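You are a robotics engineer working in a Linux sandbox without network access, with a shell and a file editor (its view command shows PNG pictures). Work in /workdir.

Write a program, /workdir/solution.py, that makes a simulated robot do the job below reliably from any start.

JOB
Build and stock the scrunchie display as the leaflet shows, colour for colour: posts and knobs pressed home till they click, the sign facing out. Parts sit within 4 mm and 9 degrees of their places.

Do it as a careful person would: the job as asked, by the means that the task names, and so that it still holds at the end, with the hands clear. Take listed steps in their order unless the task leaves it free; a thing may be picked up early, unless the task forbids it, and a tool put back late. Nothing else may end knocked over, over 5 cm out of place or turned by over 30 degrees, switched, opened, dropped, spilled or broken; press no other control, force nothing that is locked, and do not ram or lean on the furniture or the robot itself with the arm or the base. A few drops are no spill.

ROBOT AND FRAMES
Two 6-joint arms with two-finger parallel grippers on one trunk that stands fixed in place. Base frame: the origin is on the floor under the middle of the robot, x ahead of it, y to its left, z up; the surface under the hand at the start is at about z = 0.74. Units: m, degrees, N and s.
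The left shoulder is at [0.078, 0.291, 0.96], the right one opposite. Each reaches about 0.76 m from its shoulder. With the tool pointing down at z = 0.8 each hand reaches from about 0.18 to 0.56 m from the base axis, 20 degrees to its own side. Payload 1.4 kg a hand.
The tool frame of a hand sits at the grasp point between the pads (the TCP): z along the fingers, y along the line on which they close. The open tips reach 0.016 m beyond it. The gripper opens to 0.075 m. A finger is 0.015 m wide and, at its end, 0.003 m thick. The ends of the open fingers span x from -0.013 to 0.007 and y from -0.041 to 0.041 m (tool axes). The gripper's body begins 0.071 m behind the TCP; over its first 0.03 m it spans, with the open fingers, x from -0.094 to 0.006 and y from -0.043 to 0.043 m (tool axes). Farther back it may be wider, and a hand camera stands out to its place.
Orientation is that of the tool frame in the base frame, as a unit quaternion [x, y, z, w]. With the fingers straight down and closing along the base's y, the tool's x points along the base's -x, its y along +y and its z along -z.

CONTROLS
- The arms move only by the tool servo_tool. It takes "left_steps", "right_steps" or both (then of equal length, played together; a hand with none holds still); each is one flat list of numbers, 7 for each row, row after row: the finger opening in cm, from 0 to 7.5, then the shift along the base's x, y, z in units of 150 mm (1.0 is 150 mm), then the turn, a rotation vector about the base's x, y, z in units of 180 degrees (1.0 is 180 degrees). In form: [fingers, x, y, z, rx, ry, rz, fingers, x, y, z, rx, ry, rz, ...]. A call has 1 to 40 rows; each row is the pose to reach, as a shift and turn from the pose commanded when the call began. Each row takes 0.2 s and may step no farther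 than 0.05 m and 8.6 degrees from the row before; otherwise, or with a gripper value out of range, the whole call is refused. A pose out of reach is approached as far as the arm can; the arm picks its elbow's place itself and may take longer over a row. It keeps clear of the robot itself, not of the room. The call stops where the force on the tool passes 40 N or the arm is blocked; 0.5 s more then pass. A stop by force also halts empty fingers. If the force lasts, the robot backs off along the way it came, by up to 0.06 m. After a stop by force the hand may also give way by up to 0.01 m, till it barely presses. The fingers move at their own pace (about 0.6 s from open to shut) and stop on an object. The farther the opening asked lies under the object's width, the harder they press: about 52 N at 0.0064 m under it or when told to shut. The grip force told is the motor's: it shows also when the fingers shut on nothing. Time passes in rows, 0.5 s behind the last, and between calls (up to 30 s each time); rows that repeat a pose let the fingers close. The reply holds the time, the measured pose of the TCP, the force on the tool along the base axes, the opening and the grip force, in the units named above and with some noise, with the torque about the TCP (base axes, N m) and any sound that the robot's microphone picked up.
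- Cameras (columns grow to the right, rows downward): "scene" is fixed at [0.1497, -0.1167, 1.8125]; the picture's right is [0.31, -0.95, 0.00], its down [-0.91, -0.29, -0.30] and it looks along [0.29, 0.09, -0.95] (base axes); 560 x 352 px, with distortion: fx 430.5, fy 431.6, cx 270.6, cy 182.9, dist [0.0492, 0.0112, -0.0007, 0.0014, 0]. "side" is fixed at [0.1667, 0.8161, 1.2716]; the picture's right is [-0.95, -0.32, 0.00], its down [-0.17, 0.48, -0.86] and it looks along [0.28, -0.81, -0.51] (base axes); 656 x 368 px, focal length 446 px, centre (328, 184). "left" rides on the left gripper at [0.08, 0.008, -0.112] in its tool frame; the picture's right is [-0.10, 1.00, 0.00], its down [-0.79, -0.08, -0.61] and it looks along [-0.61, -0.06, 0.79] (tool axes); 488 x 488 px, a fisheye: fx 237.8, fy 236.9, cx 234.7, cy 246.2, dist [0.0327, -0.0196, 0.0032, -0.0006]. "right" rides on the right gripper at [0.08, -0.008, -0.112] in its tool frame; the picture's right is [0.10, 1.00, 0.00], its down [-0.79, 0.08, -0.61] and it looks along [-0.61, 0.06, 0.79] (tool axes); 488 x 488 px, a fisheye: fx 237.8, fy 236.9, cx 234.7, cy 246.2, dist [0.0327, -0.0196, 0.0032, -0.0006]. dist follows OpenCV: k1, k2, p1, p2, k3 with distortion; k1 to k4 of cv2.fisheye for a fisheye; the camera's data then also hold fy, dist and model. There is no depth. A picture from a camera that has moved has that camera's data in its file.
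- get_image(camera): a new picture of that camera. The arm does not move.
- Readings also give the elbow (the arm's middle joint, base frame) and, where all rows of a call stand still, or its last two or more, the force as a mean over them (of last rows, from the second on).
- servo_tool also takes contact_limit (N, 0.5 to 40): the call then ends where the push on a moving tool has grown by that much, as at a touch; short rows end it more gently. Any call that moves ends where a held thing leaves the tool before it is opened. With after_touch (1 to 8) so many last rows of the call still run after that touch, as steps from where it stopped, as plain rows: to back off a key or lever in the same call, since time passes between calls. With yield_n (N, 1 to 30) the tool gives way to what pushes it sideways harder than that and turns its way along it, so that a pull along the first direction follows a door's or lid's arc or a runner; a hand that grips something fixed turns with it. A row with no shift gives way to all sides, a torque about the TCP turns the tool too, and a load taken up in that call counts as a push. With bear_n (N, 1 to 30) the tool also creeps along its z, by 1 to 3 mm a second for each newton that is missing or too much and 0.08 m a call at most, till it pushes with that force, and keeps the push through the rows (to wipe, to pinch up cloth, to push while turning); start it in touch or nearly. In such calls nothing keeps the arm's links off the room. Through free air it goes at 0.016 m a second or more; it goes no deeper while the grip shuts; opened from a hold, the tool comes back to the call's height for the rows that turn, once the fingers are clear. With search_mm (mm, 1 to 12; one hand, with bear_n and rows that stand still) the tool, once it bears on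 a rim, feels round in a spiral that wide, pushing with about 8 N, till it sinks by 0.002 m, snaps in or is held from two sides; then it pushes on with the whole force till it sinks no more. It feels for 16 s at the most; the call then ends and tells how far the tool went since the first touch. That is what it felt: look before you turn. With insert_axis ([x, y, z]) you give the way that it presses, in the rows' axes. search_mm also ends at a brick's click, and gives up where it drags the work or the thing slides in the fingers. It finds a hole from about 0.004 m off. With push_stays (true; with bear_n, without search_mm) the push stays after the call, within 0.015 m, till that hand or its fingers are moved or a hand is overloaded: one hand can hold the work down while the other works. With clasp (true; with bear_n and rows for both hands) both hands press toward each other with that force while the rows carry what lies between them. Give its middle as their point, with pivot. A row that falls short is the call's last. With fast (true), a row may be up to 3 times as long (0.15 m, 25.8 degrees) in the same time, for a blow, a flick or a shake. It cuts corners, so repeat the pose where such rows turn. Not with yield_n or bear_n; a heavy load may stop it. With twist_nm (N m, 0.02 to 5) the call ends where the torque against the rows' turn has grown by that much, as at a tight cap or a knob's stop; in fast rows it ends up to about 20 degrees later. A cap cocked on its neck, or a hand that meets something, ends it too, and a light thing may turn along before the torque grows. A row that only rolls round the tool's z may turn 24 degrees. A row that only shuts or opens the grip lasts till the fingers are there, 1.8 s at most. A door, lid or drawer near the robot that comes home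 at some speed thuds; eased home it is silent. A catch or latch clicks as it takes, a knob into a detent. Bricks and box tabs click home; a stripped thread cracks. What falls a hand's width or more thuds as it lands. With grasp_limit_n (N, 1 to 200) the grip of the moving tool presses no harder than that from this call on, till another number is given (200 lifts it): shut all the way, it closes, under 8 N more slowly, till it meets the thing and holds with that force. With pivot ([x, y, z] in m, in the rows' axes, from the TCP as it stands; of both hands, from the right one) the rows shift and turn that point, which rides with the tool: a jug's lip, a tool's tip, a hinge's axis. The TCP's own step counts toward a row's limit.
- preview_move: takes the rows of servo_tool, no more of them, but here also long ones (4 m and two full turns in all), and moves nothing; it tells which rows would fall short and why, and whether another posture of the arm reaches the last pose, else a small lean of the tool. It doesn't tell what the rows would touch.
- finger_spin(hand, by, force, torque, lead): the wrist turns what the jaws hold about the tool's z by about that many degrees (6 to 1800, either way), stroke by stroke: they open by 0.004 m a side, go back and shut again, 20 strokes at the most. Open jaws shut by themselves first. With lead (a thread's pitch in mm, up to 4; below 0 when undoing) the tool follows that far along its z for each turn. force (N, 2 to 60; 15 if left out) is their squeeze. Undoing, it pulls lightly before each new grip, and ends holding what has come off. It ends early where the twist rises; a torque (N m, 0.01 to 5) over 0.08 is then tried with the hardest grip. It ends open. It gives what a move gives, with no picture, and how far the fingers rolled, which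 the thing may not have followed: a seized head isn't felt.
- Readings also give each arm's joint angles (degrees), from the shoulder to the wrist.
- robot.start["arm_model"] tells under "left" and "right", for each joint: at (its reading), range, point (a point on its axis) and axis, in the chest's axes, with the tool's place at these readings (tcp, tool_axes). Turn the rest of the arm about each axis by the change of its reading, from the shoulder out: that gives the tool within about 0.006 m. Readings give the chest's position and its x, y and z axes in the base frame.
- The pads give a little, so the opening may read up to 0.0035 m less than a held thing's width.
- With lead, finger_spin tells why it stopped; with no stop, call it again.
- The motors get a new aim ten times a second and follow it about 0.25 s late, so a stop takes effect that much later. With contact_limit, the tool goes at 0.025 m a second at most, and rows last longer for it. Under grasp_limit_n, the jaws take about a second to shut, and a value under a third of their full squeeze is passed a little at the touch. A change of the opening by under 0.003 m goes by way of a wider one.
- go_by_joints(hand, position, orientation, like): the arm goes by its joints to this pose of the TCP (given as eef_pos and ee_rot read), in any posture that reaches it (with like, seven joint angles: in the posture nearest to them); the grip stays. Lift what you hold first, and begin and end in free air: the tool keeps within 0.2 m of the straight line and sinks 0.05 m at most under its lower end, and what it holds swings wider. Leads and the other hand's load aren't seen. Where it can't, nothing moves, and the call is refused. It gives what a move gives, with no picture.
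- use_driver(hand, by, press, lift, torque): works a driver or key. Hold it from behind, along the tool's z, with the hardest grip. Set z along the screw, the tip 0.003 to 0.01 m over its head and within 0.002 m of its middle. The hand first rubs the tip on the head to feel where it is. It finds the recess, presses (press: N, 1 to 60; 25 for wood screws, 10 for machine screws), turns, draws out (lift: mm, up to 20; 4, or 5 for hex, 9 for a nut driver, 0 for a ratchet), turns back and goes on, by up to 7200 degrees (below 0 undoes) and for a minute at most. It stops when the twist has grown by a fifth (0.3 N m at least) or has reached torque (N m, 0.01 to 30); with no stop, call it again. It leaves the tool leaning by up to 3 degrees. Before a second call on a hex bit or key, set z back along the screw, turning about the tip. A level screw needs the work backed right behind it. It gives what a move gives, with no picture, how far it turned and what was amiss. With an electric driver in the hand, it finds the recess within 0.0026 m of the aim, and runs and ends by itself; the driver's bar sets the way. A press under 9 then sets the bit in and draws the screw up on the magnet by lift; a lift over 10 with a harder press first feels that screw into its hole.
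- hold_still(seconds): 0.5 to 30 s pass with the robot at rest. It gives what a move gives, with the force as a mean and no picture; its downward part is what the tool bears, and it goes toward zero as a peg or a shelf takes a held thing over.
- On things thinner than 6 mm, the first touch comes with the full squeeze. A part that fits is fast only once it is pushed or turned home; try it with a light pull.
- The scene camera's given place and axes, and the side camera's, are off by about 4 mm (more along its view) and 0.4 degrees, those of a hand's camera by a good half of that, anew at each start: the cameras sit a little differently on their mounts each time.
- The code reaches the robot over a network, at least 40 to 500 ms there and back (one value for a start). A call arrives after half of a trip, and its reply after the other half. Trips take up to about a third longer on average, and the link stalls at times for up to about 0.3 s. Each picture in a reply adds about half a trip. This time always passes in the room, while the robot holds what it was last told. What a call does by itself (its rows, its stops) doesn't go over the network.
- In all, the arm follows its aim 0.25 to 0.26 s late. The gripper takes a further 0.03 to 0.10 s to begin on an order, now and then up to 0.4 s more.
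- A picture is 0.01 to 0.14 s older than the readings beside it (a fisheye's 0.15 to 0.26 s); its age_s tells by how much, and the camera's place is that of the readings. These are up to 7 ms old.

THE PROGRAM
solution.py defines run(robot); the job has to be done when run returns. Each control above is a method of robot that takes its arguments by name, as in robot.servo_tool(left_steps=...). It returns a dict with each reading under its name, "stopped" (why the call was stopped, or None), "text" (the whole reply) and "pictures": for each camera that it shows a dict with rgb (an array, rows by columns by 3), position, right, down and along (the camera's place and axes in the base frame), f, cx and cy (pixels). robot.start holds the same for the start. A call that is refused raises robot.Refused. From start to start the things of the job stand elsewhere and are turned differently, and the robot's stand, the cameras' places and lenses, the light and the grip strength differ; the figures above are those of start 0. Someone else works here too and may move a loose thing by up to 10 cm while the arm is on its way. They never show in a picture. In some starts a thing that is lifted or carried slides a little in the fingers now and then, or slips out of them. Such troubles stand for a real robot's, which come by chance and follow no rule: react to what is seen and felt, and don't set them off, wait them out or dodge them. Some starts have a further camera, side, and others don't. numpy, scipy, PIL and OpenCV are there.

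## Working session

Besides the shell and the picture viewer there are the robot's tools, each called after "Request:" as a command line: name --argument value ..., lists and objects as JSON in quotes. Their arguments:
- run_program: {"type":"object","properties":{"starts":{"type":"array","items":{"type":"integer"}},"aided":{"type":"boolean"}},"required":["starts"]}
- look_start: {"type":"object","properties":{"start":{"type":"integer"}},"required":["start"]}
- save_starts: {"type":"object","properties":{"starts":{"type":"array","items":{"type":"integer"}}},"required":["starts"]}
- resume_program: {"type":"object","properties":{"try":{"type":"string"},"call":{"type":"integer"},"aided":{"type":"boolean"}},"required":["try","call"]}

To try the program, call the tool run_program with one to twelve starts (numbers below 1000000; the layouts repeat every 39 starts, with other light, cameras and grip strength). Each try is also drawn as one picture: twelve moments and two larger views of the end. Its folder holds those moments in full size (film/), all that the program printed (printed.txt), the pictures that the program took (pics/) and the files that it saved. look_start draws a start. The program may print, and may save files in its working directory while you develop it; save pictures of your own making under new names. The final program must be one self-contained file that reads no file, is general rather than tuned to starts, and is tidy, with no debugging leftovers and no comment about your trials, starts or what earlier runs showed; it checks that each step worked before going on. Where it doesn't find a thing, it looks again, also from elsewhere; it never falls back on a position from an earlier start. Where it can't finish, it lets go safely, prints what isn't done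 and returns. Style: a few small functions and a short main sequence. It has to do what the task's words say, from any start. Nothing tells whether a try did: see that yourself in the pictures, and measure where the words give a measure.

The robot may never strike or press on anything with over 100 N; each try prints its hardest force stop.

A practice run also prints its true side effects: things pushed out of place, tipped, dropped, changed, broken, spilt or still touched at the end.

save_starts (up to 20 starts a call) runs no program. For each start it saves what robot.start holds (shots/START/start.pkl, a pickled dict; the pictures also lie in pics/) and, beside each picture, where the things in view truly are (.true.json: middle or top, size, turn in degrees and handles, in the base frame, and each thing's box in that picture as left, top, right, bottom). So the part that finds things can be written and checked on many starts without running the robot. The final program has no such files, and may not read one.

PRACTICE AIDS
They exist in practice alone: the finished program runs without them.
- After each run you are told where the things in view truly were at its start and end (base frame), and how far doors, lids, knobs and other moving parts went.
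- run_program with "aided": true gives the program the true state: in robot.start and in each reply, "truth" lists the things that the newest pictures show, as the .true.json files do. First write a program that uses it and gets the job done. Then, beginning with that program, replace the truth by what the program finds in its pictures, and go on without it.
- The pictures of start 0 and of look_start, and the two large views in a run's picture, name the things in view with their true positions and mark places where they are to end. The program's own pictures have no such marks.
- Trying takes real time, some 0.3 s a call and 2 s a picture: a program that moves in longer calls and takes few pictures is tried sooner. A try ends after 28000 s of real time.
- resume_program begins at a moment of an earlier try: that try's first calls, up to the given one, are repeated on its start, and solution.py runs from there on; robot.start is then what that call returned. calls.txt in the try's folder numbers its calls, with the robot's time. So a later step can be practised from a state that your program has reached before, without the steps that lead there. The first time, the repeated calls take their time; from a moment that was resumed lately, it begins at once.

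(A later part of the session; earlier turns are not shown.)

```bash
cd /workdir; cat src/d2_find.py src/e1_move.py
```

```text
# ---------------------------------------------------------------- finding things

# Colours as warmth, greenness and brightness (logarithms), counted from the mat's colour in the same picture.
TINT = np.array([[1, 0, -1], [-0.5, 1, -0.5], [1 / 3, 1 / 3, 1 / 3]], np.float32)
RING_TINTS = {"pink": (0.36, -0.24, -0.25), "gold": (1.05, 0.24, -0.48), "green": (0.32, 0.1, -0.75),
              "cream": (0.21, -0.01, -0.08), "teal": (-1.0, 0.4, -0.6), "red": (1.1, -0.7, -0.9)}
WALNUT, PALE_WOOD = (0.48, -0.075, -0.8), (0.44, 0.02, -0.1)
CELL = 0.002


def ramp(values, low, high):
    return np.float32(np.clip((values - low) / (high - low), 0, 1))


def tints_of(picture):
    return np.log(picture["rgb"].astype(np.float32) + 12) @ TINT.T


def unlike(tints, tint, shade=0.3):
    """Distance between colours; about 1 is the spread of one material under changing light."""
    tint = np.float32(tint)
    return np.linalg.norm((tints - tint) / (np.float32([0.1, 0.04, shade]) + 0.15 * abs(tint)), axis=-1)


def lattice(*axes):
    return np.stack(np.meshgrid(*axes, indexing="ij"), -1).squeeze()


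class PlanView:
    """A picture redrawn as seen from above, for what lies at the given height."""

    def __init__(self, world, name, picture, height, centre=(0.5, 0), half=(0.4, 0.72)):
        camera, mat = world.camera(name, picture), world.where(world.one("mat"))
        hidden, tints = world.hidden(name, picture), tints_of(picture)
        page = lattice([-1], *[np.linspace(-1, 1, 6)] * 2).reshape(-1, 3) * LEAFLET_HALF
        cover(hidden, project(picture, camera, place(mat @ LEAFLET_ON_MAT, page)))
        pixels = project(picture, camera, place(mat, lattice(np.linspace(-1, 0.25, 60), np.linspace(-1, 1, 120), [1]) * MAT_HALF))
        seen = sample(tints, pixels)[sample(hidden, pixels, 1) == 0]
        seen = seen[seen[:, 0] <= np.median(seen[:, 0])]
        tints -= np.median(seen[seen[:, 2] >= np.median(seen[:, 2])], 0)

        self.points = lattice(*[np.arange(mid - reach, mid + reach, CELL) for mid, reach in zip(centre, half)], [height])
        pixels, local = project(picture, camera, self.points), place(inverse(mat), self.points)
        self.tints, self.shows = sample(tints, pixels), np.float32(sample(hidden, pixels, 1) == 0)
        front, _, top = STAND_CENTRE + STAND_HALF
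        share = (top - height) / (camera[2, 3] - height)
        self.shows[self.points[..., 0] + share * (camera[0, 3] - self.points[..., 0]) < (front if share < 1 else 0)] = 0
        self.on_mat = np.all(abs(local[..., :2]) < MAT_HALF[:2], -1)
        self.on_table = (local[..., 0] > -MAT_HALF[0] - 0.015) & (unit(camera[:3, 3] - self.points)[..., 2] > 0.6)
        self.bare = ramp(np.where(self.on_mat, unlike(self.tints, (0, 0, -0.15), 0.5), unlike(self.tints, PALE_WOOD, 0.5)), 2, 1.2)

    def at(self, image, points):
        return sample(image, (points[None, :, 1::-1] - self.points[0, 0, 1::-1]) / CELL)[0]

    def likeness(self, tint):
        return ramp(unlike(self.tints, tint), 2.2, 1.2)

    def around(self, image, radius, count=16):
        """For every cell, the values on a circle round it."""
        return np.stack([cv2.warpAffine(image, np.float32([[1, 0, -y], [0, 1, -x]]), image.shape[1::-1])
                         for x, y, _ in spokes(count) * radius / CELL])

    def peaks(self, score, least, radius):
        """The scores and cells, best first, where the score peaks and a thing of this radius is in full view."""
        whole = cv2.erode(self.shows, np.ones((int(1.6 * radius / CELL) | 1,) * 2)) * self.on_table
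        score = cv2.GaussianBlur(score, (0, 0), 1.0)
        top = (score > least) & (whole > 0) & (score >= cv2.dilate(score, np.ones((int(2 * radius / CELL) | 1,) * 2)))
        return sorted(((score[cell], cell) for cell in zip(*np.nonzero(top))), reverse=True)

    def best_pose(self, score, patches, yaws):
        """Where, and how well, a pattern of weighted rectangles (centre, half sizes, weight) fits a score."""
        reach = max(np.linalg.norm(np.abs(centre) + half) for centre, half, _ in patches) // CELL + 1
        cells, fits = lattice(*[np.arange(-reach, reach + 1) * CELL] * 2), []
        for yaw in yaws:
            masks = [np.all(abs(cells @ turn(Z, yaw)[:2, :2] - centre) < half, -1) for centre, half, _ in patches]
            kernel = np.float32(sum(patch[2] * mask / mask.sum() for patch, mask in zip(patches, masks)))
            fit = cv2.filter2D((score - 0.5) * self.shows, -1, kernel, borderType=cv2.BORDER_CONSTANT)
            fits.append((fit.max(), pose(self.points.reshape(-1, 3)[fit.argmax()], turn(Z, yaw))))
        return max(fits, key=lambda entry: entry[0])


def block_pattern(half, rim):
    """A rectangle against the band round it; a perfect fit scores 1."""
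    inner, outer = np.prod(half[:2]), np.prod(half[:2] + rim)
    return [((0, 0), half[:2], 1 + inner / (outer - inner)), ((0, 0), half[:2] + rim, -outer / (outer - inner))]


def find_mat(view):
    """The mat lies along the table's near edge: wood beside it, and none on it or beyond that edge."""
    near, side = MAT_HALF[:2]
    patches = [(RACK_ON_MAT[:2, 3], RACK_HALF[1::-1], 0.6)]
    for way in (1, -1):
        patches += [((0.12 - near, way * (side + 0.015)), (0.13, 0.015), 0.5), ((0.12 - near, way * (side - 0.015)), (0.13, 0.015), -0.5),
                    ((0.02 - near, way * (side + 0.04)), (0.03, 0.04), 0.25), ((-0.04 - near, way * (side + 0.04)), (0.03, 0.04), -0.25),
                    (RACK_ON_MAT[:2, 3] + [0.028 * way, 0], (0.01, RACK_HALF[0]), -0.3)]
    wood = ramp(view.tints[..., 0], 0.18, 0.32) * ramp(view.tints[..., 2], -0.7, -0.4)
    return view.best_pose(wood, patches, np.arange(-6, 6.1, 1.5))


def find_plinth(view):
    """The plinth is the large block of dark wood; its slot and holes tell its front from its back."""
    fit, frame = view.best_pose(view.likeness(WALNUT), block_pattern(PLINTH_HALF, 0.015), np.arange(0, 180, 4))
    dark = np.array([[x, HOLE_Y, 0] for x in HOLE_X.values()] + [[x, SLOT_Y, 0] for x in np.linspace(-0.035, 0.035, 5)])
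    depth = cv2.erode(view.tints[..., 2], np.ones((5, 5)))
    return fit, min((frame, frame @ pose(rotation=turn(Z, 180))), key=lambda way: view.at(depth, place(way, dark)).sum())


def find_rings(view):
    """Scrunchies: pleats all the way round, one colour, a hole, and bare ground about them."""
    slopes = np.dstack([cv2.Sobel(view.tints[..., 2], -1, *order, scale=1 / 8) for order in ((0, 1), (1, 0))])
    pleats = abs(np.einsum("kijc,kc->kij", view.around(slopes, 0.0175, 36), np.float32(np.cross(Z, spokes(36))[:, :2])))
    pleats = np.sort(pleats.reshape(6, 6, *view.shows.shape).mean(1), 0)[:3].mean(0)
    weights = np.float32([1, 2.5, 0.5])
    soft = cv2.GaussianBlur(view.tints, (0, 0), 1.0) * weights
    tube = view.around(soft, 0.018)
    tint = tube.mean(0)
    mottle = np.linalg.norm((tube - tint)[..., :2], axis=-1).mean(0)
    rim = np.sort(np.linalg.norm(view.around(soft, 0.034) - tint, axis=-1), 0)[2:8].mean(0)
    score = np.sqrt(pleats) * (rim + 0.3 * np.linalg.norm(soft - tint, axis=-1)) / (mottle + 0.1)
    misfits = np.stack([unlike(tint / weights, known) for known in RING_TINTS.values()], -1)
    score *= ramp(view.around(view.bare, 0.038).mean(0), 0.3, 0.75) * ramp(misfits.min(-1), 3, 1.5)
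    return [(sure, view.points[cell], "ring", list(RING_TINTS)[misfits[cell].argmin()])
            for sure, cell in view.peaks(score, 0.2, RING_R)]


def find_knobs(view):
    """Knobs: small round patches of dark wood that stand out from the ground on every side."""
    soft = cv2.GaussianBlur(view.tints, (0, 0), 1.0)
    inside = view.around(soft, 0.007).mean(0)
    outside = view.around(soft, 0.02)
    rim = np.sort(outside[..., 2] - inside[..., 2] + abs(outside[..., 0] - inside[..., 0]), 0)[1:6].mean(0)
    score = ramp(rim, 0.1, 0.7) * view.around(view.likeness(WALNUT), 0.0095).mean(0)
    score *= ramp(view.around(view.bare, 0.022).mean(0), 0.3, 0.7)
    return [(sure, view.points[cell], "knob", None) for sure, cell in view.peaks(score, 0.3, KNOB_R)]


def find_clutter(view):
    """Poses and half sizes of the larger things that stand on the table beside the mat."""
    other = np.uint8((view.bare < 0.5) & (view.shows > 0) & view.on_table & ~view.on_mat)
    other = cv2.morphologyEx(cv2.morphologyEx(other, cv2.MORPH_CLOSE, np.ones((5, 5))), cv2.MORPH_OPEN, np.ones((29, 29)))
    boxes = [cv2.minAreaRect(shape) for shape in cv2.findContours(other, cv2.RETR_EXTERNAL, cv2.CHAIN_APPROX_SIMPLE)[0]]
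    return [(pose(view.points[round(row), round(column)] * [1, 1, 0] + TABLE_Z * Z, turn(Z, -angle)),
             np.array([long * CELL / 2, wide * CELL / 2, 0.025])) for (column, row), (wide, long), angle in boxes]


# ---------------------------------------------------------------- moving

class Setback(Exception):
    """A step did not work; it may be tried again."""


def play(world, arm, path, **options):
    """Runs one row for each set of joint angles, leading every joint by what its friction holds it back."""
    last, start = arm.joints, arm.command
    lead, rows = joints_for(arm.side, start)[0] - last, []
    for joints in path:
        lead, last = np.clip(lead + 8 * (joints - last), -FRICTION, FRICTION), joints
        before, arm.command = arm.command, forward(arm.side, joints + lead)[0]
        way = twist_between(before, arm.command)
        count = 1 + int(np.max(np.linalg.norm(way.reshape(2, 3), axis=1) / [0.048, 0.145]))
        for k in range(1, count + 1):
            step = twist_between(start, nudged(before, way * k / count))
            rows += [100 * arm.grip, *step[:3] / 0.15, *step[3:] / np.pi]
    return servo(world, arm, rows, **options)


def servo(world, arm, rows, **options):
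    reply = world.call("servo_tool", **{arm.name + "_steps": [float(value) for value in rows]}, **options)
    fell_short = "out of reach" in reply["text"] and apart(arm.command, arm.read_tool) > 0.008
    if reply["stopped"] or fell_short or "commanded pose is now the measured" in reply["text"]:
        arm.command = arm.read_tool
    return reply


def stay(world, arm, count=1, **options):
    return servo(world, arm, [100 * arm.grip, 0, 0, 0, 0, 0, 0] * count, **options)


def set_grip(world, arm, opening, **options):
    arm.grip = opening
    return stay(world, arm, 2, **options)


def glide(world, arm, *goals, step=0.015, **options):
    """Goes in straight lines through the goals, and slows down before each."""
    tools = [arm.tool()]
    for goal in goals:
        start, way = tools[-1], twist_between(tools[-1], goal)
        count = 1 + int(max(np.linalg.norm(way[:3]) / step, np.linalg.norm(way[3:]) / 0.08))
        tools += [nudged(start, way * min(1, k / (count + 0.3))) for k in range(1, count + 3)]
    return play(world, arm, arm.joints_for(np.array(tools[1:]))[0], **options)


def arrive(world, arm, goal, tolerance=0.0015, tries=3):
    """Takes out what the joints' friction has left between the tool and its goal."""
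    aim = goal
    for _ in range(tries):
        miss = twist_between(arm.tool(), goal)
        if np.linalg.norm(miss * [1, 1, 0.7, 0.05, 0.05, 0.05]) < tolerance:
            return
        aim = nudged(aim, 0.7 * miss)
        glide(world, arm, aim)


def come_down(world, arm, target):
    """Comes down to where the readings should be target, with every joint arriving from the same side each time,
    so that what friction leaves of a miss is the same each time too."""
    path = joints_for(arm.side, pose(np.linspace(0.01, 0, 5)[:, None] * Z) @ target)[0]
    aside = path[0] + np.where(path[0] - path[-1] < -0.001, -0.5, 0.5)
    play(world, arm, [(arm.joints + path[0]) / 2, path[0], aside, aside, *path, path[-1]])


def bear_down(world, arm, depth, force):
    """Goes straight down by depth, pushes there till the push has grown by force, and eases off again."""
    drops = np.arange(1, min(38, (depth + 0.002 * force) / 0.003)) * 0.003
    if not play(world, arm, joints_for(arm.side, pose(-drops[:, None] * Z) @ arm.read_tool)[0], contact_limit=force)["stopped"]:
        play(world, arm, [arm.joints])


def joint_line(arm, start, end):
    """Evenly spaced joint angles from start to end, close enough to be rows."""
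    tools = forward(arm.side, np.linspace(start, end, 9))[0]
    pace = max(np.max(abs(np.linalg.norm(twist_between(a, b).reshape(2, 3), axis=1)) / [0.034, 0.11])
               for a, b in zip(tools, tools[1:]))
    return np.linspace(start, end, 2 + int(8 * pace))[1:]


def route(world, arm, goal):
    """Joint angles along a short way to the goal that keeps well clear of everything."""
    def raised(tool, height):
        """The tool goes straight up while that is comfortable, and the shoulder lifts it the rest of the way."""
        lifts = np.linspace(0, max(0, height - tool[2, 3]), 12)
        joints, spare = arm.joints_for(pose(lifts[:, None] * Z) @ tool)
        last = np.flatnonzero(spare >= min(6, spare[0]))[-1]
        joints[last, 1] -= np.degrees((lifts[-1] - lifts[last]) / np.linalg.norm((tool[:3, 3] - arm_base(arm.side))[:2]))
        return np.clip(joints[last], JOINT_LOW + [2, 2, 10, 2, 2, 2], JOINT_HIGH - 2)

    start, ways = arm.tool(), []
    for height in (0, 0.83, 0.86, 0.89, 0.92, 0.95, 0.98, 1.02, 1.06):
        stops = [arm.joints, raised(start, height), raised(goal, height), raised(goal, 0)]
        way = np.vstack([joint_line(arm, a, b) for a, b in zip(stops, stops[1:])])
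        fine = np.vstack([way, (way[1:] + way[:-1]) / 2])
        room = gaps(world, arm, fine, max(arm.opening, arm.grip), world.load(arm)).min(1)
        places = arm.tools_at(fine)[:, :3, 3]
        away = np.min([np.linalg.norm((places - end[:3, 3])[:, :2], axis=1) for end in (start, goal)], 0)
        ways.append((np.min(room - np.minimum(0.4 * away, 0.025)), way))
        if ways[-1][0] > 0:
            break
    margin, way = max(ways, key=lambda entry: entry[0])
    if margin < -0.02:
        raise Setback("no free way for the arm")
    return way


def travel(world, arm, goal):
    way = route(world, arm, goal)
    for part in np.array_split(way, 1 + len(way) // 24):
        stopped = play(world, arm, [*part, part[-1]])["stopped"]
        if stopped or apart(arm.read_tool, forward(arm.side, part[-1])[0]) > 0.03:
            raise Setback(f"the {arm.name} arm stopped on its way: {stopped}")


def lift_clear(world, arm):
    """Goes straight up till the hand and what it holds are free of everything."""
    tools = pose(np.arange(0.02, 0.12, 0.01)[:, None] * Z) @ arm.tool()
    joints, spare = arm.joints_for(tools)
    room = np.minimum(gaps(world, arm, joints, arm.opening, world.load(arm)).min(1), 0.008)
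    glide(world, arm, tools[np.argmax(room + np.minimum(spare - 3, 0))])


def park(world, arm):
    if not parked(arm):
        travel(world, arm, parking(arm))
```

```bash
cd /workdir; cat src/e2_watch.py src/f_job.py
```

```text
# ---------------------------------------------------------------- keeping track of the things

NEAR_HALF = dict(centre=(0.43, 0), half=(0.31, 0.68))


def resting_pose(world, kind, point):
    """How a loose part lies at this place: on the mat, on the table or, for a ring, leaning on the mat's edge."""
    mat = world.where(world.one("mat"))
    aside = place(inverse(mat), point)[1]
    beyond = abs(aside) - MAT_HALF[1]
    if kind == "knob":
        return pose([*point[:2], (MAT_Z if beyond < 0.003 else TABLE_Z) + KNOB_HALF])
    lean = np.interp(beyond, [-0.005, 0.004, 0.012, 0.022, 0.03], [0, 29, 22, 16, 0])
    height = np.interp(beyond, [0, 0.022, 0.03], [MAT_Z, TABLE_Z + 0.005, TABLE_Z]) + RING_HALF
    return pose([*point[:2], height], mat[:3, :3] @ turn(X, -np.sign(aside) * lean))


def loose_parts(world):
    return [thing for thing in world.things if thing.kind in ("ring", "knob") and not thing.parent]


def sightings(world, view):
    """The rings and knobs in a view that are no piece of something else, the surest first."""
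    taken = [(*thing.solid(world.where(thing)), 0.01) for thing in world.things
             if thing.kind in ("rack", "holder", "clutter", "plinth") or thing.kind == "sign" and not thing.held]
    found = []
    for sure, point, kind, label in sorted(find_rings(view) + find_knobs(view), key=lambda seen: -seen[0]):
        if all(distance_to(point, *shape) > gap for *shape, gap in taken):
            taken.append((pose(point), HALF_SIZES[kind], True, HALF_SIZES["knob"][0] - 0.005))
            found.append((sure, point, kind, label))
    return found


def notice(world, name, picture, certain=None, **region):
    """Brings the list of loose rings and knobs, other than the certain one, up to date with what a picture shows."""
    view, known = PlanView(world, name, picture, MAT_Z + 0.009, **region), loose_parts(world)
    for sure, point, kind, label in sightings(world, view):
        same = [thing for thing in known if thing.kind == kind and np.linalg.norm((world.where(thing)[:3, 3] - point)[:2]) < 0.025]
        thing = same[0] if same else world.add(kind, pose(point), spread(0), label)
        if same:
            known.remove(thing)
        if not same or thing is not certain and np.linalg.norm((world.where(thing)[:3, 3] - point)[:2]) > 0.012:
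            world.put(thing, resting_pose(world, kind, point), spread(0.004, 0.001))
        if sure > thing.sure:
            thing.sure, thing.label = sure, label
    for thing in known:
        middle = world.where(thing)[:3, 3]
        in_view = view.at(view.shows * view.on_table, middle + spokes(12) * (thing.half[0] + 0.014)).min() > 0.99
        if in_view and thing is not certain and view.at(view.bare, middle + spokes(12) * thing.half[0] * 0.65).mean() > 0.5:
            world.remove(thing)


def picture_from(world, name):
    world.call("hold_still", seconds=0.5)
    return world.call("get_image", camera=name)["pictures"][name]


def look(world, arm, *things):
    """Takes a picture with the hand's camera and refines the estimates of the arm and of these things."""
    picture = picture_from(world, arm.name)
    world.belief.restart((arm.name, "wobble"), spread(0.0008, 0.0008, 0.2, 0.2))
    world.match(arm.name, picture, [None, *world.all("mat"), *world.all("plinth"), *world.all("rack")])
    if things:
        world.match(arm.name, picture, things)
    return picture


def look_from(world, arm, tool, *things):
    travel(world, arm, tool)
    if arm.grip < WIDEST:
        set_grip(world, arm, WIDEST)
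    return look(world, arm, *things)


def overview(world):
    for arm in world.arms.values():
        park(world, arm)
    return picture_from(world, "scene")


def views(world):
    """Pictures of the table: from above first and then, while more are asked for, from each hand."""
    yield "scene", overview(world)
    for arm in world.arms.values():
        for x, y in ((0.3, 0.05), (0.5, 0.1), (0.55, 0.38), (0.3, 0.35)):
            yield arm.name, look_from(world, arm, vantage(world, arm, np.array([x, y * arm.side, MAT_Z]), 0.93, 0))
        park(world, arm)


def find_fixtures(world):
    """Finds the mat, the plinth, the rack and what stands beside the mat."""
    for thing in list(world.things):
        world.remove(thing)
    mat = world.add("mat", pose([0.6, 0, MAT_Z - MAT_HALF[2]]), spread(0))
    for name, picture in views(world):
        mat_fit, frame = find_mat(PlanView(world, name, picture, MAT_Z, **NEAR_HALF))
        if mat_fit > 0.7:
            world.put(mat, shifted(frame, -MAT_HALF * Z), spread(0.01, 0, 1.5))
            plinth_fit, frame = find_plinth(PlanView(world, name, picture, PLINTH_Z, **NEAR_HALF))
            if plinth_fit > 0.4:
                break
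    else:
        raise Setback("the mat and the plinth are not to be seen")
    world.match(name, picture, [mat, world.add("plinth", shifted(frame, -PLINTH_HALF * Z), spread(0.01, 0, 3))])
    rack = world.add("rack", world.where(mat) @ RACK_ON_MAT, spread(0.005, 0, 1))
    world.add("sign", SIGN_BY_RACK, spread(0.001, 0.0005, 0.5, 0.5), parent=rack)
    world.add("holder", shifted(SIGN_BY_RACK, (SIGN_SUNK - SIGN_HALF - HOLDER_HALF) * Z), spread(0), parent=rack)
    for frame, half in find_clutter(PlanView(world, name, picture, TABLE_Z + 0.01)):
        world.add("clutter", frame, spread(0), half=half)
    notice(world, name, picture)


def survey(world):
    """Looks over the table from above for things that have been moved."""
    picture, plinth = overview(world), world.one("plinth")
    fit, frame = find_plinth(PlanView(world, "scene", picture, PLINTH_Z, **NEAR_HALF))
    frame, known = shifted(frame, -PLINTH_HALF * Z), world.where(plinth)
    if fit > 0.4 and apart(frame, known) > 0.015:
        world.put(plinth, frame @ pose(rotation=turn(Z, 180 * (frame[:3, 0] @ known[:3, 0] < 0))), spread(0.01, 0, 3))
        world.match("scene", picture, [plinth])
        world.belief.loosen(plinth, spread(0.002, 0, 1))
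    notice(world, "scene", picture)


def viewpoints(world, arm, point, heights, swings):
    """Tool poses at these heights from which the hand's camera has a point in the middle of its picture, swung
    aside from the direction in which the arm reaches for it, and how awkward each is."""
    heading = np.degrees(np.arctan2(*(point - arm_base(arm.side))[1::-1]))
    heights, swings, tilts = np.array(list(product(heights, swings, range(0, 41, 10)))).T
    rotations = tool_rotation(heading + swings, tilts)
    sight = rotations @ unit(np.array([-0.3, 0, 1]))
    tools = pose(point - sight * ((point[2] - heights) / sight[:, 2])[:, None], rotations)
    joints, spare = arm.joints_for(tools)
    room = gaps(world, arm, joints, WIDEST).min(1)
    cramped = np.maximum(12 - spare, 0) + 1000 * np.maximum(0.035 - room, 0) + 100 * ((spare < 4) | (room < 0.012))
    return tools, cramped + abs(swings - swings.mean()) / 10 + tilts / 15


def vantage(world, arm, point, height, swing):
    tools, awkward = viewpoints(world, arm, point, [height], swing + np.arange(-40, 41, 10))
    return tools[awkward.argmin()]


def face_view(world, arm, sign):
    """A tool pose from which the hand's camera sees as much as it can of one of the sign's faces."""
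    frame = world.where(sign)
    tools, awkward = viewpoints(world, arm, frame[:3, 3], (0.84, 0.87, 0.9, 0.93, 0.96), range(-150, 151, 15))
    eyes = (tools @ arm.mount)[:, :3, 3]
    rays = np.linspace(place(frame, lattice((-1, -0.5, 0.5, 1), [0], (0, 1)).reshape(-1, 1, 3) * SIGN_HALF), eyes, 30)[2:]
    free = np.all([distance_to(rays, *shape) > 0 for *shape, _ in solids(world)], (0, 1))
    sight = eyes - frame[:3, 3]
    shown = free.mean(0) * np.minimum(abs(unit(sight) @ frame[:3, 1]), 0.6)
    return tools[np.argmin(awkward - 100 * shown + 40 * np.linalg.norm(sight, axis=1))]


def tell_posts(world, arm, picture):
    """For each seat of the rack and each length of post: how far up the seat's post has the colour of its foot."""
    rack, camera, heights = world.where(world.one("rack")), arm.camera(), np.arange(0.005, 0.09, 0.001)
    across = unit(np.cross(Z, place(inverse(rack), camera[:3, 3])))
    shafts = lattice(RACK_SEATS, [0], heights + RACK_HALF[2])[:, :, None] + np.outer([-0.0055, 0, 0.0055], across)
    pixels = project(picture, camera, place(rack, shafts)).reshape(len(RACK_SEATS), -1, 2)
    tints = sample(tints_of(picture), pixels).reshape(shafts.shape)
    shows = sample(world.hidden(arm.name, picture), pixels, 1).reshape(shafts.shape[:-1]) == 0
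    foot = np.median(tints[:, heights < 0.04], 1, keepdims=True)
    wood = np.mean((ramp(np.linalg.norm((tints - foot) / [0.1, 0.04, 0.3], axis=-1), 2, 1) - 0.5) * shows, -1)
    return np.stack([wood[:, heights < length - TENON - PEG].sum(1) for length in POST_LENGTH.values()], 1)


def get_bearings(world):
    """Each hand looks at the mat, the plinth and the rack, to learn where it truly is and which post stands where."""
    mat, plinth, rack = (world.where(world.one(kind)) for kind in ("mat", "plinth", "rack"))
    votes = 0
    for arm in world.arms.values():
        for point, height, swing in ((place(mat, [-0.13, 0.17 * arm.side, 0]), 0.96, 0), (plinth[:3, 3], 0.94, 30 * arm.side),
                                     (plinth[:3, 3], 0.92, -30 * arm.side), (rack[:3, 3] + 0.07 * Z, 0.93, 25 * arm.side)):
            picture = look_from(world, arm, vantage(world, arm, point, height, swing))
        votes = votes + tell_posts(world, arm, picture)
        park(world, arm)
    order = max(permutations(range(3)), key=lambda order: votes[range(3), order].sum())
    for x, k in zip(RACK_SEATS, order):
        world.add("post", pose([x, 0, RACK_HALF[2]]), spread(0.001, 0.0005, 0, 0.5), list(POST_LENGTH)[k], world.one("rack"))
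    survey(world)


# ---------------------------------------------------------------- the job

STACKS = {"short": ("pink", "green"), "tall": ("green", "cream", "pink", "gold"), "medium": ("gold", "green", "cream")}


def steps():
    """The leaflet's steps in order: the kind of part, its label, the post it belongs to and its seat on the plinth."""
    def on(post, height):
        return pose([HOLE_X[post], HOLE_Y, PLINTH_HALF[2] + height])

    yield from (("post", post, post, on(post, 0)) for post in STACKS)
    yield from (("ring", stack[layer], post, on(post, (2 * layer + 1) * RING_HALF))
                for layer in range(4) for post, stack in STACKS.items() if layer < len(stack))
    yield from (("knob", None, post, on(post, POST_LENGTH[post] - TENON - PEG + KNOB_HALF)) for post in STACKS)
    yield "sign", None, None, pose([0, SLOT_Y, PLINTH_HALF[2] + SIGN_HALF[2] - SIGN_SUNK])


NOSE = {"post": TENON, "ring": RING_HALF, "knob": KNOB_HALF, "sign": SIGN_HALF[2]}
GRIPPED = np.r_[0.0008, 0.0006, 0.0008, np.radians([0.7, 0.7, 0.7])]
SLIDING = np.r_[0.004, 0.0006, 0.004, np.radians([1, 5, 1])]
SEEN = 0.55


def entry(kind, post, seat):
    """How far above its seat a part is just clear of what it goes into or over."""
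    if kind == "ring":
        return PLINTH_HALF[2] + POST_LENGTH[post] - TENON + RING_HALF - seat[2, 3]
    return {"post": TENON, "knob": PEG, "sign": SIGN_SUNK}[kind]


def still_held(world, arm):
    """Whether the fingers are as far apart as their part is wide. A part that is gone has to be found anew."""
    part = world.load(arm)
    if part and abs(arm.opening - WIDTH[part.kind]) > 0.003 + 0.07 * WIDTH[part.kind]:
        world.remove(part)
    return world.load(arm) is not None


def check_grip(world, arm):
    if not still_held(world, arm):
        raise Setback("the part is not in the hand as it should be")


def look_at_load(world, arm):
    """Makes sure that the part is still held, and sees how it lies in the fingers. That it has slid in them is
    believed where this explains the picture clearly better."""
    check_grip(world, arm)
    picture, part, belief, fits = look(world, arm), world.load(arm), world.belief, []
    before = belief.mean, belief.covariance
    for sd, doubt in ((GRIPPED / 2, 0), (SLIDING, 0.06)):
        belief.mean, belief.covariance = (array.copy() for array in before)
        belief.loosen(part, sd)
        world.match(arm.name, picture, [part])
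        fits.append((part.support - doubt, belief.mean, belief.covariance))
    part.support, belief.mean, belief.covariance = max(fits, key=lambda fit: fit[0])


def take(world, move):
    """Looks closely at a part, grips it and lifts it."""
    part, arm = move.thing, move.arm

    def aim(height):
        return shifted(world.where(part) @ move.turn @ move.hold, height * Z)

    park(world, next(other for other in world.arms.values() if other is not arm))
    if part.kind == "sign":
        world.belief.loosen(part, np.r_[world.own_pose(part)[:3, 0] * 0.008, 0, 0, 0][None])
        look_from(world, arm, face_view(world, arm, part), part)
    planned, arm.grip = world.where(part), OPENING[part.kind]
    travel(world, arm, aim(HOVER))
    world.belief.loosen(part, spread(0.001 if part.parent else 0.003))
    picture = look(world, arm, part)
    notice(world, arm.name, picture, part if part.support > SEEN else None, centre=planned[:2, 3], half=(0.14, 0.14))
    if part not in world.things or apart(world.where(part), planned) > 0.015 or \
            gaps(world, arm, arm.joints_for(aim(0)[None])[0], OPENING[part.kind]).min() < -0.004:
        raise Setback(f"things have moved about the {part.kind}")
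    glide(world, arm, aim(0.022))
    look(world, arm, part)
    if part.support < SEEN - 0.1:
        world.remove(part)
        raise Setback(f"the {part.kind} is not where it was")
    glide(world, arm, aim(0.018), aim(0), step=0.008)
    arrive(world, arm, aim(0))
    set_grip(world, arm, 0, grasp_limit_n=SQUEEZE[part.kind])
    frame = inverse(arm.tool()) @ world.where(part) @ move.turn
    frame[1, 3] = 0
    world.put(part, frame, GRIPPED, arm)
    check_grip(world, arm)
    glide(world, arm, shifted(arm.tool(), 0.035 * Z), step=0.007)
    if part.kind == "sign":
        set_grip(world, arm, 0, grasp_limit_n=200)
    look_at_load(world, arm)


def bring(world, arm, goal, rise):
    """Carries the held part to just over rise above its goal (a function).
    Returns a function that gives the tool's pose for each height of the part, and the height at which to let go."""
    part = world.load(arm)
    tools, costs = put_options(world, arm, part, goal(), rise + 0.02, inverse(world.own_pose(part))[None])
    if not np.isfinite(costs.min()):
        raise Setback(f"the hand cannot get the {part.kind} to its place")
    spin = inverse(goal()) @ tools[costs.argmin(), 0] @ world.own_pose(part)

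    def aim(height):
        return shifted(goal() @ pose(rotation=spin[:3, :3]) @ inverse(world.own_pose(part)), height * Z)

    travel(world, arm, aim(rise + 0.022))
    look_at_load(world, arm)
    return aim, spin[2, 3]


def push_in(world, arm, aim, rise):
    """Lines the nose of a post or knob up over its place and presses it till it clicks. Where it meets the rim
    instead, the next tries go nearer to and farther from the camera, which judges that direction worst."""
    part, ready, world.clicked = world.load(arm), rise + 0.005, False
    target = forward(arm.side, arm.joints_for(aim(ready))[0])[0]

    def nose(tool):
        return tool @ world.own_pose(part) @ pose(-NOSE[part.kind] * Z)

    for farther in np.array([0, 1, -1, 2, -2, 3, -3, 4, -4]) * 0.0014:
        for tries in range(3):
            come_down(world, arm, target)
            if tries == 0:
                look_at_load(world, arm)
            away = unit((nose(arm.tool()) - arm.camera())[:3, 3] * [1, 1, 0])
            miss = twist_between(shifted(nose(aim(ready)), farther * away), nose(arm.tool()))
            if np.linalg.norm(miss * [1, 1, 0.2, 0.02, 0.02, 0]) < 0.0008:
                break
            target = nudged(nose(target), -0.7 * miss) @ inverse(nose(pose()))
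        for force in (17, 28):
            bear_down(world, arm, nose(arm.tool())[2, 3] - nose(aim(0))[2, 3], force)
            if world.clicked:
                return
            if abs(nose(arm.tool())[2, 3] - nose(aim(rise))[2, 3]) < 0.003:
                break
    raise Setback(f"the {part.kind} does not go in")


def slot_in(world, arm, aim, rise):
    """Stands the sign on a corner, wipes it across and then along its slot till it drops in, and presses it down."""
    sign = world.load(arm)

    def tool(along, across, height, tip):
        own = world.own_pose(sign)
        return aim(height) @ own @ pose([along, across, 0], turn(Y, tip)) @ inverse(own)

    for reach in (0.004, -0.004, 0.007, -0.007):
        tip = 3.5 * np.sign(reach)
        glide(world, arm, tool(-reach, 0, rise + 0.008, tip), step=0.008)
        look_at_load(world, arm)
        arrive(world, arm, tool(-reach, 0, rise + 0.007, tip))
        glide(world, arm, *(tool(-reach, across, rise - 0.003, tip) for across in (0, 0.004, -0.004, 0)), step=0.0015)
        glide(world, arm, tool(-reach, 0, rise - 0.007, tip), tool(reach, 0, rise - 0.007, tip), tool(0, 0, 0, 0), step=0.0015)
        bear_down(world, arm, 0.003, 12)
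        if (arm.tool() - aim(0))[2, 3] < 0.003 and (world.where(sign) - aim(0) @ world.own_pose(sign))[2, 3] < 0.003:
            return
    raise Setback("the sign does not go in")


def let_go(world, arm, frame, parent, rise):
    """Opens the fingers, draws the hand back and sees that the part has stayed in its place."""
    part, own = world.load(arm), inverse(world.where(parent)) @ frame
    set_grip(world, arm, min(WIDEST, arm.opening + 0.012))
    world.put(part, own, spread(0), parent)
    glide(world, arm, shifted(arm.tool(), rise * Z))
    if part.kind == "sign":
        world.put(part, shifted(own, 0.003 * Z), spread(0.002, 0.005, 1, 1), parent)
        look_from(world, arm, face_view(world, arm, part), part)
        if part.support > SEEN and (world.own_pose(part) - own)[2, 3] > 0.004:
            world.put(part, world.where(part), spread(0.004, 0.001, 2))
            raise Setback("the sign stands beside its slot")
        own = world.own_pose(part)
    for swing in (None, 30, -30):
        if swing:
            travel(world, arm, vantage(world, arm, frame[:3, 3], 0.91, swing))
        world.put(part, own, spread(0.001, 0.002, 1, 1), parent)
        look(world, arm, part)
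        if part.support > SEEN and apart(world.own_pose(part), own) < 0.005:
            return
    world.remove(part)
    raise Setback(f"the {part.kind} has not stayed in its place")


def set_down(world, arm, spot):
    aim, _ = bring(world, arm, lambda: spot, 0.005)
    glide(world, arm, aim(0), step=0.006)
    let_go(world, arm, spot, None, 0.04)


def search(world, kind, label):
    """The parts of this sort that are still to be fitted; where none is known, the cameras look for one."""
    needed = sum(step[:2] == (kind, label) for step in steps()) - sum(part.fitted for part in world.all(kind, label))
    pictures = views(world)
    while not (parts := [part for part in world.all(kind, label) if not part.fitted]):
        view = next(pictures, None)
        if not view:
            raise Setback(f"no such {kind} is to be seen")
        notice(world, *view)
    return sorted(parts, key=lambda part: -part.sure)[:needed]


def fetch(world, kind, label, goal, rise):
    """Gets a part into a hand that can bring it to its goal, by way of a stop on the mat where that is needed."""
    for _ in range(3):
        move = plan_move(world, search(world, kind, label), goal, rise + 0.02)
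        if not np.isfinite(move.cost):
            break
        take(world, move)
        if move.goal is goal:
            return move.arm
        set_down(world, move.arm, move.goal)
    raise Setback(f"the {kind} is out of reach")


def fit(world, kind, label, post, seat):
    """One step of the leaflet."""
    plinth, rise = world.one("plinth"), entry(kind, post, seat)

    def goal():
        return world.where(plinth) @ seat

    arm = next((arm for arm in world.arms.values() if world.load(arm)), None) or fetch(world, kind, label, goal(), rise)
    aim, release = bring(world, arm, goal, rise)
    if plinth.support < 0.3:
        raise Setback("the plinth is not where it was")
    if kind == "ring":
        glide(world, arm, aim(rise + 0.006), step=0.008)
        look_at_load(world, arm)
        glide(world, arm, aim(rise + 0.002), aim(release + 0.002), step=0.006)
        arrive(world, arm, aim(release + 0.001))
    else:
        (slot_in if kind == "sign" else push_in)(world, arm, aim, rise)
        world.belief.loosen(plinth, spread(0.0003, 0, 0.1))
    let_go(world, arm, goal(), plinth, max(rise + 0.012 - release, 0.04))


def recover(world):
    """Lifts the hands clear and looks over the table again."""
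    for arm in world.arms.values():
        if not parked(arm):
            stay(world, arm, 3)
            if not still_held(world, arm):
                set_grip(world, arm, min(WIDEST, arm.opening + 0.012))
            lift_clear(world, arm)
    if world.all("rack"):
        survey(world)


def attempt(world, action, *arguments):
    for failures in range(6):
        try:
            if failures:
                recover(world)
            return action(world, *arguments)
        except (Setback, world.robot.Refused) as reason:
            print("Setback:", reason)
    raise Setback("too many setbacks")


def prepare(world):
    find_fixtures(world)
    get_bearings(world)


def run(robot):
    world = World(robot)
    attempt(world, prepare)
    for step in steps():
        attempt(world, fit, *step)
    overview(world)
```

```bash
cd /workdir; cat dev/bench.py dev/harness.py dev/full.py dev/signonly.py dev/ed.py dev/tr.sh dev/build.py
```

```text
import sys; sys.path.insert(0,'/workdir/dev')
import harness, lib
from harness import *
RUN,CALL,STRAT=None,None,None
def main(robot):
    w,name,pic=restore(robot,RUN,CALL); arm=w.arms[name]; sign=w.load(arm); plinth=w.one('plinth'); seat=list(steps())[-1][3]; rise=SIGN_SUNK
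    rng=np.random.default_rng(1)
    def tool(along,across,height,tip=0,lean=0):
        return w.where(plinth)@seat@pose([along,across,height-SIGN_HALF[2]],turn(Y,tip)@turn(X,lean))@pose(SIGN_HALF*Z)@inverse(w.own_pose(sign))
    def state():
        T=inverse(w.where(plinth)@seat)@w.where(sign)@pose(-SIGN_HALF*Z); return (T[:3,3]*1000+[0,0,22.5]).round(0).astype(int).tolist()
    def true():
        picture_from(w,arm.name); T=S['truth']; s=[t for t in T if 'name sign' in t['name']][0]; p=[t for t in T if 'plinth' in t['name']][0]
        return (1000*place(inverse(pose(p['centre'],turn(Z,p['yaw']))@seat),s['centre'])).round(0).astype(int).tolist(),round(s['tilt'])
    def path(tools,**k): return play(w,arm,arm.joints_for(np.array(tools))[0],**k)
    def go(goal):
        target=forward(arm.side,arm.joints_for(goal)[0])[0]
        for _ in range(2):
            come_down(w,arm,target); miss=twist_between(goal,arm.tool()); target=nudged(target,-0.7*miss)
    def search(a,c):
        go(tool(a,c,rise+0.004)); s0=state()
        o=stay(w,arm,3,bear_n=10,search_mm=8,insert_axis=[0,0,-1]); log(o['text'][-300:] if 0 else [l for l in o['text'].split('\n') if not re.match(r'(time|left_|right_|chest|truth)',l)])
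        return s0,state()
    def lean(a,c,tip=4,le=10):
        # vertex (+x end, +y side) low
        go(tool(a-0.005,c-0.0025,rise+0.008,tip,-le)); s0=state()
        def seg(p,q,n): return [tool(*(np.array(p)+(np.array(q)-p)*k/n)) for k in range(1,n+1)]
        P=[(a-0.005,c-0.0025,rise+0.008,tip,-le),(a-0.005,c-0.0025,rise-0.006,tip,-le),(a-0.005,c+0.012,rise-0.008,tip,-le),(a-0.005,c+0.004,rise-0.012,tip,0)]
        path(seg(P[0],P[1],7)+seg(P[1],P[2],10)+seg(P[2],P[3],8)); s1=state()
        Q=[P[3],(a+0.016,c,rise-0.012,tip,0),(a+0.008,c,-0.008,0,0),(a,c,-0.012,0,0)]
        path(seg(Q[0],Q[1],14)+seg(Q[1],Q[2],8)+seg(Q[2],Q[3],4))
        return s0,s1,state()
    def circle(a,c):
        go(tool(a,c,rise+0.004)); s0=state(); out=[]
        for r0,r1 in ((0,0.009),(0.009,0.016)):
            ang=np.arange(38)*2*np.pi/12.5; r=np.linspace(r0,r1,38); d=np.minimum(np.arange(38)/5+5*(r0>0),1)
            path([tool(a+r[k]*np.cos(ang[k]),c+r[k]*np.sin(ang[k]),rise+0.004-0.018*d[k]) for k in range(38)]); out.append(state())
            if out[-1][2]<5: break
        return s0,*out
    for trial in range(6):
        a,c=rng.uniform(-0.0035,0.0035),rng.uniform(-0.002,0.002)
        for st in STRAT:
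            o=locals()[st](a,c) if 0 else dict(search=search,lean=lean,circle=circle)[st](a,c)
            bear_down(w,arm,0.003,12); print(st,*o,'end',state(),*true())
            glide(w,arm,shifted(arm.tool(),0.022*Z),step=0.004)
def run(robot): harness.go(robot,main)
"""dev wrappers: log calls, snapshots and overlays"""
import re, pickle, time, os, sys, cv2, traceback, functools, numpy as np
import lib, dbg
from lib import *
np.set_printoptions(precision=4,suppress=True,linewidth=200)
S={'n':0,'truth':None,'t0':time.time(),'w':None}
def log(*a):
    with open('trace.txt','a') as f: print(f"{S['n']:3d}",*a,file=f)
class Spy:
    def __init__(s,robot): s.r=robot; s.start=robot.start; s.Refused=robot.Refused; S['truth']=robot.start.get('truth')
    def __getattr__(s,n):
        def f(**k):
            o=getattr(s.r,n)(**k); S['n']+=1
            if o.get('truth'): S['truth']=o['truth']
            if n=='servo_tool':
                h='left' if 'left_steps' in k else 'right'; opt={a:b for a,b in k.items() if 'steps' not in a and a!='insert_axis'}
                if o.get('stopped') or 'heard' in o or opt: log('  servo',h,opt,'stopped',str(o.get('stopped'))[-75:-40],'heard',o.get('heard'),'w',o[h+'_width'],'F',o[h+'_ft_force'],[v for a,v in o.items() if 'went' in a])
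                extra=[l for l in o['text'].split('\n') if not re.match(r'(time|left_|right_|chest|truth|heard|left joints|right joints)',l)]
                if extra and len(extra[0])>3 and not o.get('stopped'): log('   text',str(extra)[:300])
            return o
        return f
def near(w,t):
    T=S['truth']
    if not T or t.kind not in PARTS+('plinth',): return ''
    f=t.solid(w.where(t))[0]; key={'ring':'scrunchie','post':str(t.label)+' post','knob':'knob','sign':'sign','plinth':'plinth'}[t.kind]
    c=[x for x in T if key in x['name']]
    if not c: return ''
    x=min(c,key=lambda x:np.linalg.norm(x['centre']-f[:3,3]))
    d=f[:3,3]-x['centre']
    if np.linalg.norm(d)>0.05: return ''
    return f"err {np.round(d*1000,1)} tilt {x['tilt']:.0f}/{np.degrees(np.arccos(min(1,f[2,2]))):.0f}"
_match=World.match
def match(w,name,pic,things):
    S['w']=w; probe=sys._getframe(1).f_code.co_name.startswith(('tell_','votes_'))
    if not probe:
        r,w.robot=w.robot,None; os.makedirs('snap',exist_ok=True); k=S['k']=S.get('k',0)+1
        if S.get('snapn')!=S['n']: S['snapn']=S['n']; pickle.dump((w,name,pic,S['truth']),open(f'snap/{S["n"]:03d}_{name}.pkl','wb'))
        w.robot=r; before={t:w.where(t) for t in things if t}; tool=w.arms[name].tool() if name in HANDS else None
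    _match(w,name,pic,things)
    if probe: return
    if S.get('ovn')!=S['n']: S['ovn']=S['n']; S['ov']=[]
    S['ov']+=[t for t in things if t not in S['ov']]; os.makedirs('ov',exist_ok=True)
    cv2.imwrite(f'ov/{S["n"]:03d}_{name}.jpg',dbg.overlay(w,name,pic,[t for t in S['ov'] if t is None or t in w.things])[:,:,::-1])
    log('   ',name,dbg.fmt(twist_between(tool,w.arms[name].tool())) if tool is not None and None in things else '',*[f"{t.kind[:3]} {t.support:.2f}/{t.in_view:.1f} "+(dbg.fmt(twist_between(before[t],w.where(t)))+' '+near(w,t) if t.kind in PARTS else '') for t in things if t])
def traced(name,show):
    f=getattr(lib,name)
    @functools.wraps(f)
    def g(*a,**k):
        o=f(*a,**k); log(name,show(o,*a,**k)); return o
    setattr(lib,name,g)
class Stop(BaseException): pass
def go(robot,main=None,limit=2):
    World.match=match
    traced('plan_move',lambda m,w,parts,goal,rise:f"{m.thing.kind} {m.thing.label} at {w.where(m.thing)[:3,3].round(3)} cost {m.cost:.1f} {m.arm.name} tilt {np.degrees(np.arctan2(-m.hold[2,0],-m.hold[2,2])):.0f} {'direct' if m.goal is goal else 'relay'}")
    traced('sightings',lambda o,*a:[f"{l or k} {s:.2f} {p[0]:.3f},{p[1]:.3f}" for s,p,k,l in o])
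    def nose_log(o,w,arm,*a):
        L=sys._getframe(2).f_locals
        if 'nose' not in L: return ''
        return f"{1000*(L['nose'](arm.tool())-L['nose'](L['aim'](L['rise'])))[:3,3].round(4)} rot {np.degrees(twist_between(L['aim'](0),arm.tool())[3:]).round(1)} far {L['farther']*1000:.1f}"
    traced('come_down',nose_log); traced('bear_down',nose_log)
    _glide=lib.glide
    def glide(w,arm,*a,**k):
        o=_glide(w,arm,*a,**k); L=sys._getframe(1).f_locals
        if sys._getframe(1).f_code.co_name=='slot_in': log('  wipe',dbg.fmt(twist_between(pose(),inverse(L['aim'](0)@w.own_pose(L['sign']))@w.where(L['sign']))),'F',o[arm.name+'_ft_force'],'lag',(1000*(arm.command-arm.read_tool)[:3,3]).round(1))
        return o
    lib.glide=glide
    traced('tell_posts',lambda o,*a:o.round(0).tolist())
    def pr(*a):
        log('PRINT',*a); print(S['n'],*a); S['bad']=S.get('bad',0)+('Setback' in a[0])
        if S['bad']>=limit: raise Stop()
    lib.print=pr
    try: (main or lib.run)(Spy(robot))
    except Stop: pass
    except Exception: traceback.print_exc(file=sys.stdout)
    print('calls',S['n'],'real',round(time.time()-S['t0']))
def restore(robot,run,call):
    import glob
    w,name,pic,S['truth']=pickle.load(open(glob.glob(f'/workdir/runs/{run}/snap/{call:03d}_*.pkl')[0],'rb')); w.robot=robot; w.clicked=False; S['n']=call
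    if name in HANDS: w.match(name,pic,[None,w.one('mat'),w.one('plinth'),w.one('rack')])
    return w,name,pic

def resume(robot,run,call,first,last=99,limit=2):
    """go on with the job from step number first"""
    def main(r):
        w,name,pic=restore(r,run,call)
        for step in list(lib.steps())[first:last]: lib.attempt(w,lib.fit,*step)
        lib.overview(w)
    go(robot,main,limit)
import sys; sys.path.insert(0,'/workdir/dev')
import harness
def run(robot): harness.go(robot,None,6)
import sys; sys.path.insert(0,'/workdir/dev')
import harness, lib
from harness import *
def main(robot):
    w=World(robot); lib.attempt(w,lib.prepare); S_=list(lib.steps())
    lib.attempt(w,lib.fit,*S_[-1])
def run(robot): harness.go(robot,main,2)
def sub(f,a,b):
    p='/workdir/src/'+f; s=open(p).read(); assert s.count(a)==1,(f,a[:60],s.count(a)); open(p,'w').write(s.replace(a,b))
def between(f,a,b,new):
    p='/workdir/src/'+f; s=open(p).read(); i=s.index(a); j=s.index(b,i+1) if b else len(s); open(p,'w').write(s[:i]+new+s[j:])
#!/bin/bash
# tr.sh RUN from to [pattern]
grep -v "joints allow" /workdir/runs/$1*/trace.txt | grep -v "mat .* pli" | awk -v a=$2 -v b=$3 '$1>=a && $1<=b' | grep -E "${4:-.}" | sed 's/stopped.*heard/heard/; s/  */ /g' | cut -c1-150
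import glob
def source(): return ''.join(open(f).read() for f in sorted(glob.glob('/workdir/src/*_*.py')))
if __name__=='__main__': open('/workdir/dev/lib.py','w').write(source())
```

```bash
cd /workdir; sed -n '/^def push_in/,/^def let_go/p' bak/src_017/f_job.py; cat runs/020_start5/printed.txt | head -40; ./dev/tr.sh 020_start5 50 75
```

```text
def push_in(world, arm, aim, rise):
    """Lines the part's nose up over its opening and presses it home. Where it meets the rim instead, the next
    tries go nearer to and farther from the camera, which judges that direction worst."""
    part, ready, world.clicked = world.load(arm), rise + 0.005, False
    target = forward(arm.side, arm.joints_for(aim(ready))[0])[0]

    def nose(tool):
        return tool @ world.own_pose(part) @ pose(-NOSE[part.kind] * Z)

    for farther in (0, 0.0013, -0.0013, 0.0026, -0.0026, 0.004, -0.004):
        for tries in range(3):
            come_down(world, arm, target)
            if tries == 0:
                look_at_load(world, arm)
            away = unit((nose(arm.tool()) - arm.camera())[:3, 3] * [1, 1, 0])
            miss = twist_between(shifted(nose(aim(ready)), farther * away), nose(arm.tool()))
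            if np.linalg.norm(miss * [1, 1, 0.2, 0.02, 0.02, 0.04 * (part.kind == "sign")]) < 0.0008:
                break
            target = nudged(nose(target), -0.7 * miss) @ inverse(nose(pose()))
        for force in PUSH[part.kind]:
            bear_down(world, arm, nose(arm.tool())[2, 3] - nose(aim(0))[2, 3], force)
            height = nose(arm.tool())[2, 3] - nose(aim(0))[2, 3]
            if height < 0.003 if part.kind == "sign" else world.clicked:
                return
            if height > rise - 0.003:
                break
    raise Setback(f"the {part.kind} does not go in")


def let_go(world, arm, frame, parent, rise):
search [0, 0, 14] [-6, -1, -9] end [-9, 0, -9] [-1, -1, 3] 2
lean [-4, 0, 17] [-5, 6, 1] [5, 6, -3] end [7, 6, -7] [9, 6, 11] 1
circle [-1, 2, 14] [7, -2, -5] end [3, 0, -12] [7, 0, 7] 6
search [-3, 2, 14] [-8, 2, -14] end [-7, 4, -12] [2, 1, 11] 4
lean [-7, -1, 17] [-8, 5, -6] [-6, 5, -10] end [-6, 5, -12] [0, 5, 11] 1
circle [-3, 2, 14] [4, -1, -7] end [5, -3, -8] [11, -3, 11] 1
search [-2, 0, 14] [-3, 1, -13] end [-1, 0, -12] [1, 1, 8] 10
lean [-8, -3, 19] [-9, 4, -5] [-5, 3, -8] end [-6, 4, -9] [0, 4, 11] 0
circle [-1, -1, 13] [7, -3, -6] end [6, -4, -10] [12, -3, 11] 1
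search [3, 0, 13] [3, 1, -14] end [5, -1, -12] [8, 1, 10] 8
lean [-3, -3, 16] [-5, 4, -6] [-3, 4, -9] end [-4, 5, -12] [3, 5, 11] 1
circle [3, 0, 14] [10, -3, -6] end [10, -3, -12] [17, -3, 11] 0
search [1, -3, 13] [-1, 0, -14] end [-2, -1, -12] [2, 0, 11] 3
lean [-4, -5, 17] [-5, 1, -5] [-1, 0, -12] end [1, 0, -12] [7, 0, 12] 2
circle [0, -2, 13] [8, -4, -5] end [9, -5, -12] [15, -4, 11] 1
search [2, 1, 13] [0, 3, -14] end [1, 1, -12] [7, 1, 11] 1
lean [-4, -1, 17] [-6, 4, -5] [0, 3, -12] end [3, 2, -13] [8, 2, 12] 1
circle [0, 0, 14] [7, -3, -7] end [5, -3, -12] [13, -2, 12] 1
calls 185 real 1035
 56 servo right {'bear_n': 10, 'search_mm': 8} heard None w 0.0047 F [-2.1, -1.5, 8.8] [[-0.0009, 0.0019, -0.0077]]
 56 text ['the right tool went since the first touch: [-0.0009, 0.0019, -0.0077]']
 57 servo right {'contact_limit': 12} heard None w 0.0047 F [-1.3, -0.7, 0.1] []
 65 servo right {'contact_limit': 12} heard None w 0.0047 F [1.0, 0.6, -0.8] []
 72 servo right {'contact_limit': 12} heard None w 0.0047 F [0.5, -0.3, 1.8] []
```

```bash
cd /workdir; ls runs/020_start5 runs/020_start5/pics | head -40; sed -n 50,62p runs/020_start5/calls.txt | cut -c1-220; cat dev/crop2.py | head -20
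```

```text
runs/020_start5:
calls.txt
film
film.png
ov
pics
printed.txt
snap
solution.py
trace.txt

runs/020_start5/pics:
070_right.json
070_right.png
078_right.json
078_right.png
089_right.json
089_right.png
098_right.json
098_right.png
107_right.json
107_right.png
117_right.json
117_right.png
125_right.json
125_right.png
133_right.json
133_right.png
142_right.json
142_right.png
150_right.json
150_right.png
159_right.json
159_right.png
168_right.json
168_right.png
176_right.json
176_right.png
184_right.json
184_right.png
50 101.8 s get_image
51 105.5 s servo_tool
52 106.7 s hold_still
53 107.0 s get_image
54 110.3 s servo_tool
55 113.0 s servo_tool
56 131.4 s servo_tool
57 132.9 s servo_tool
58 134.1 s hold_still
59 134.4 s get_image
60 136.9 s servo_tool
61 139.7 s servo_tool
62 142.5 s servo_tool
# raw + overlay crops: python crop2.py x0 y0 size RUN:call ...
import sys; sys.path.insert(0,'/workdir/dev')
from geo import *
import pickle
x,y,n=map(int,sys.argv[1:4]); ims=[]
for a in sys.argv[4:]:
    r,cs=a.split(':')
    for c in cs.split(','):
        f=glob.glob(f'/workdir/runs/{r}*/ov/{int(c):03d}_*.jpg')[0]; im=cv2.resize(cv2.imread(f)[y:y+n,x:x+n,::-1],(400,400),interpolation=cv2.INTER_CUBIC)
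        cv2.putText(im,c,(5,20),0,0.7,(255,255,0),2); ims.append(im)
save('a',grid(ims,min(4,len(ims))))
```

```bash
cd /workdir; ls runs/019_start5/pics | tail -12; ls runs/020_start5/film; python - <<'E'
import cv2,numpy as np,glob
fs=['runs/019_start5/pics/'+f for f in sorted(__import__('os').listdir('runs/019_start5/pics')) if f.endswith('png') and 50<=int(f[:3])<=66]+sorted(glob.glob('runs/020_start5/pics/*.png'))[:4]
print(fs)
ims=[cv2.imread(f)[150:488,70:420] for f in fs]
while len(ims)%4: ims.append(ims[0]*0)
cv2.imwrite('tmp/a.png',np.vstack([np.hstack(ims[i:i+4]) for i in range(0,len(ims),4)]))
E
```

```text
065_right.json
065_right.png
069_right.json
069_right.png
072_right.json
072_right.png
080_right.json
080_right.png
094_right.json
094_right.png
096_right.json
096_right.png
00_0s.png
01_27s.png
02_45s.png
03_70s.png
04_97s.png
05_140s.png
06_167s.png
07_218s.png
08_299s.png
09_380s.png
10_455s.png
11_557s.png
['runs/019_start5/pics/053_right.png', 'runs/019_start5/pics/056_right.png', 'runs/019_start5/pics/065_right.png', 'runs/020_start5/pics/070_right.png', 'runs/020_start5/pics/078_right.png', 'runs/020_start5/pics/089_right.png', 'runs/020_start5/pics/098_right.png']
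```

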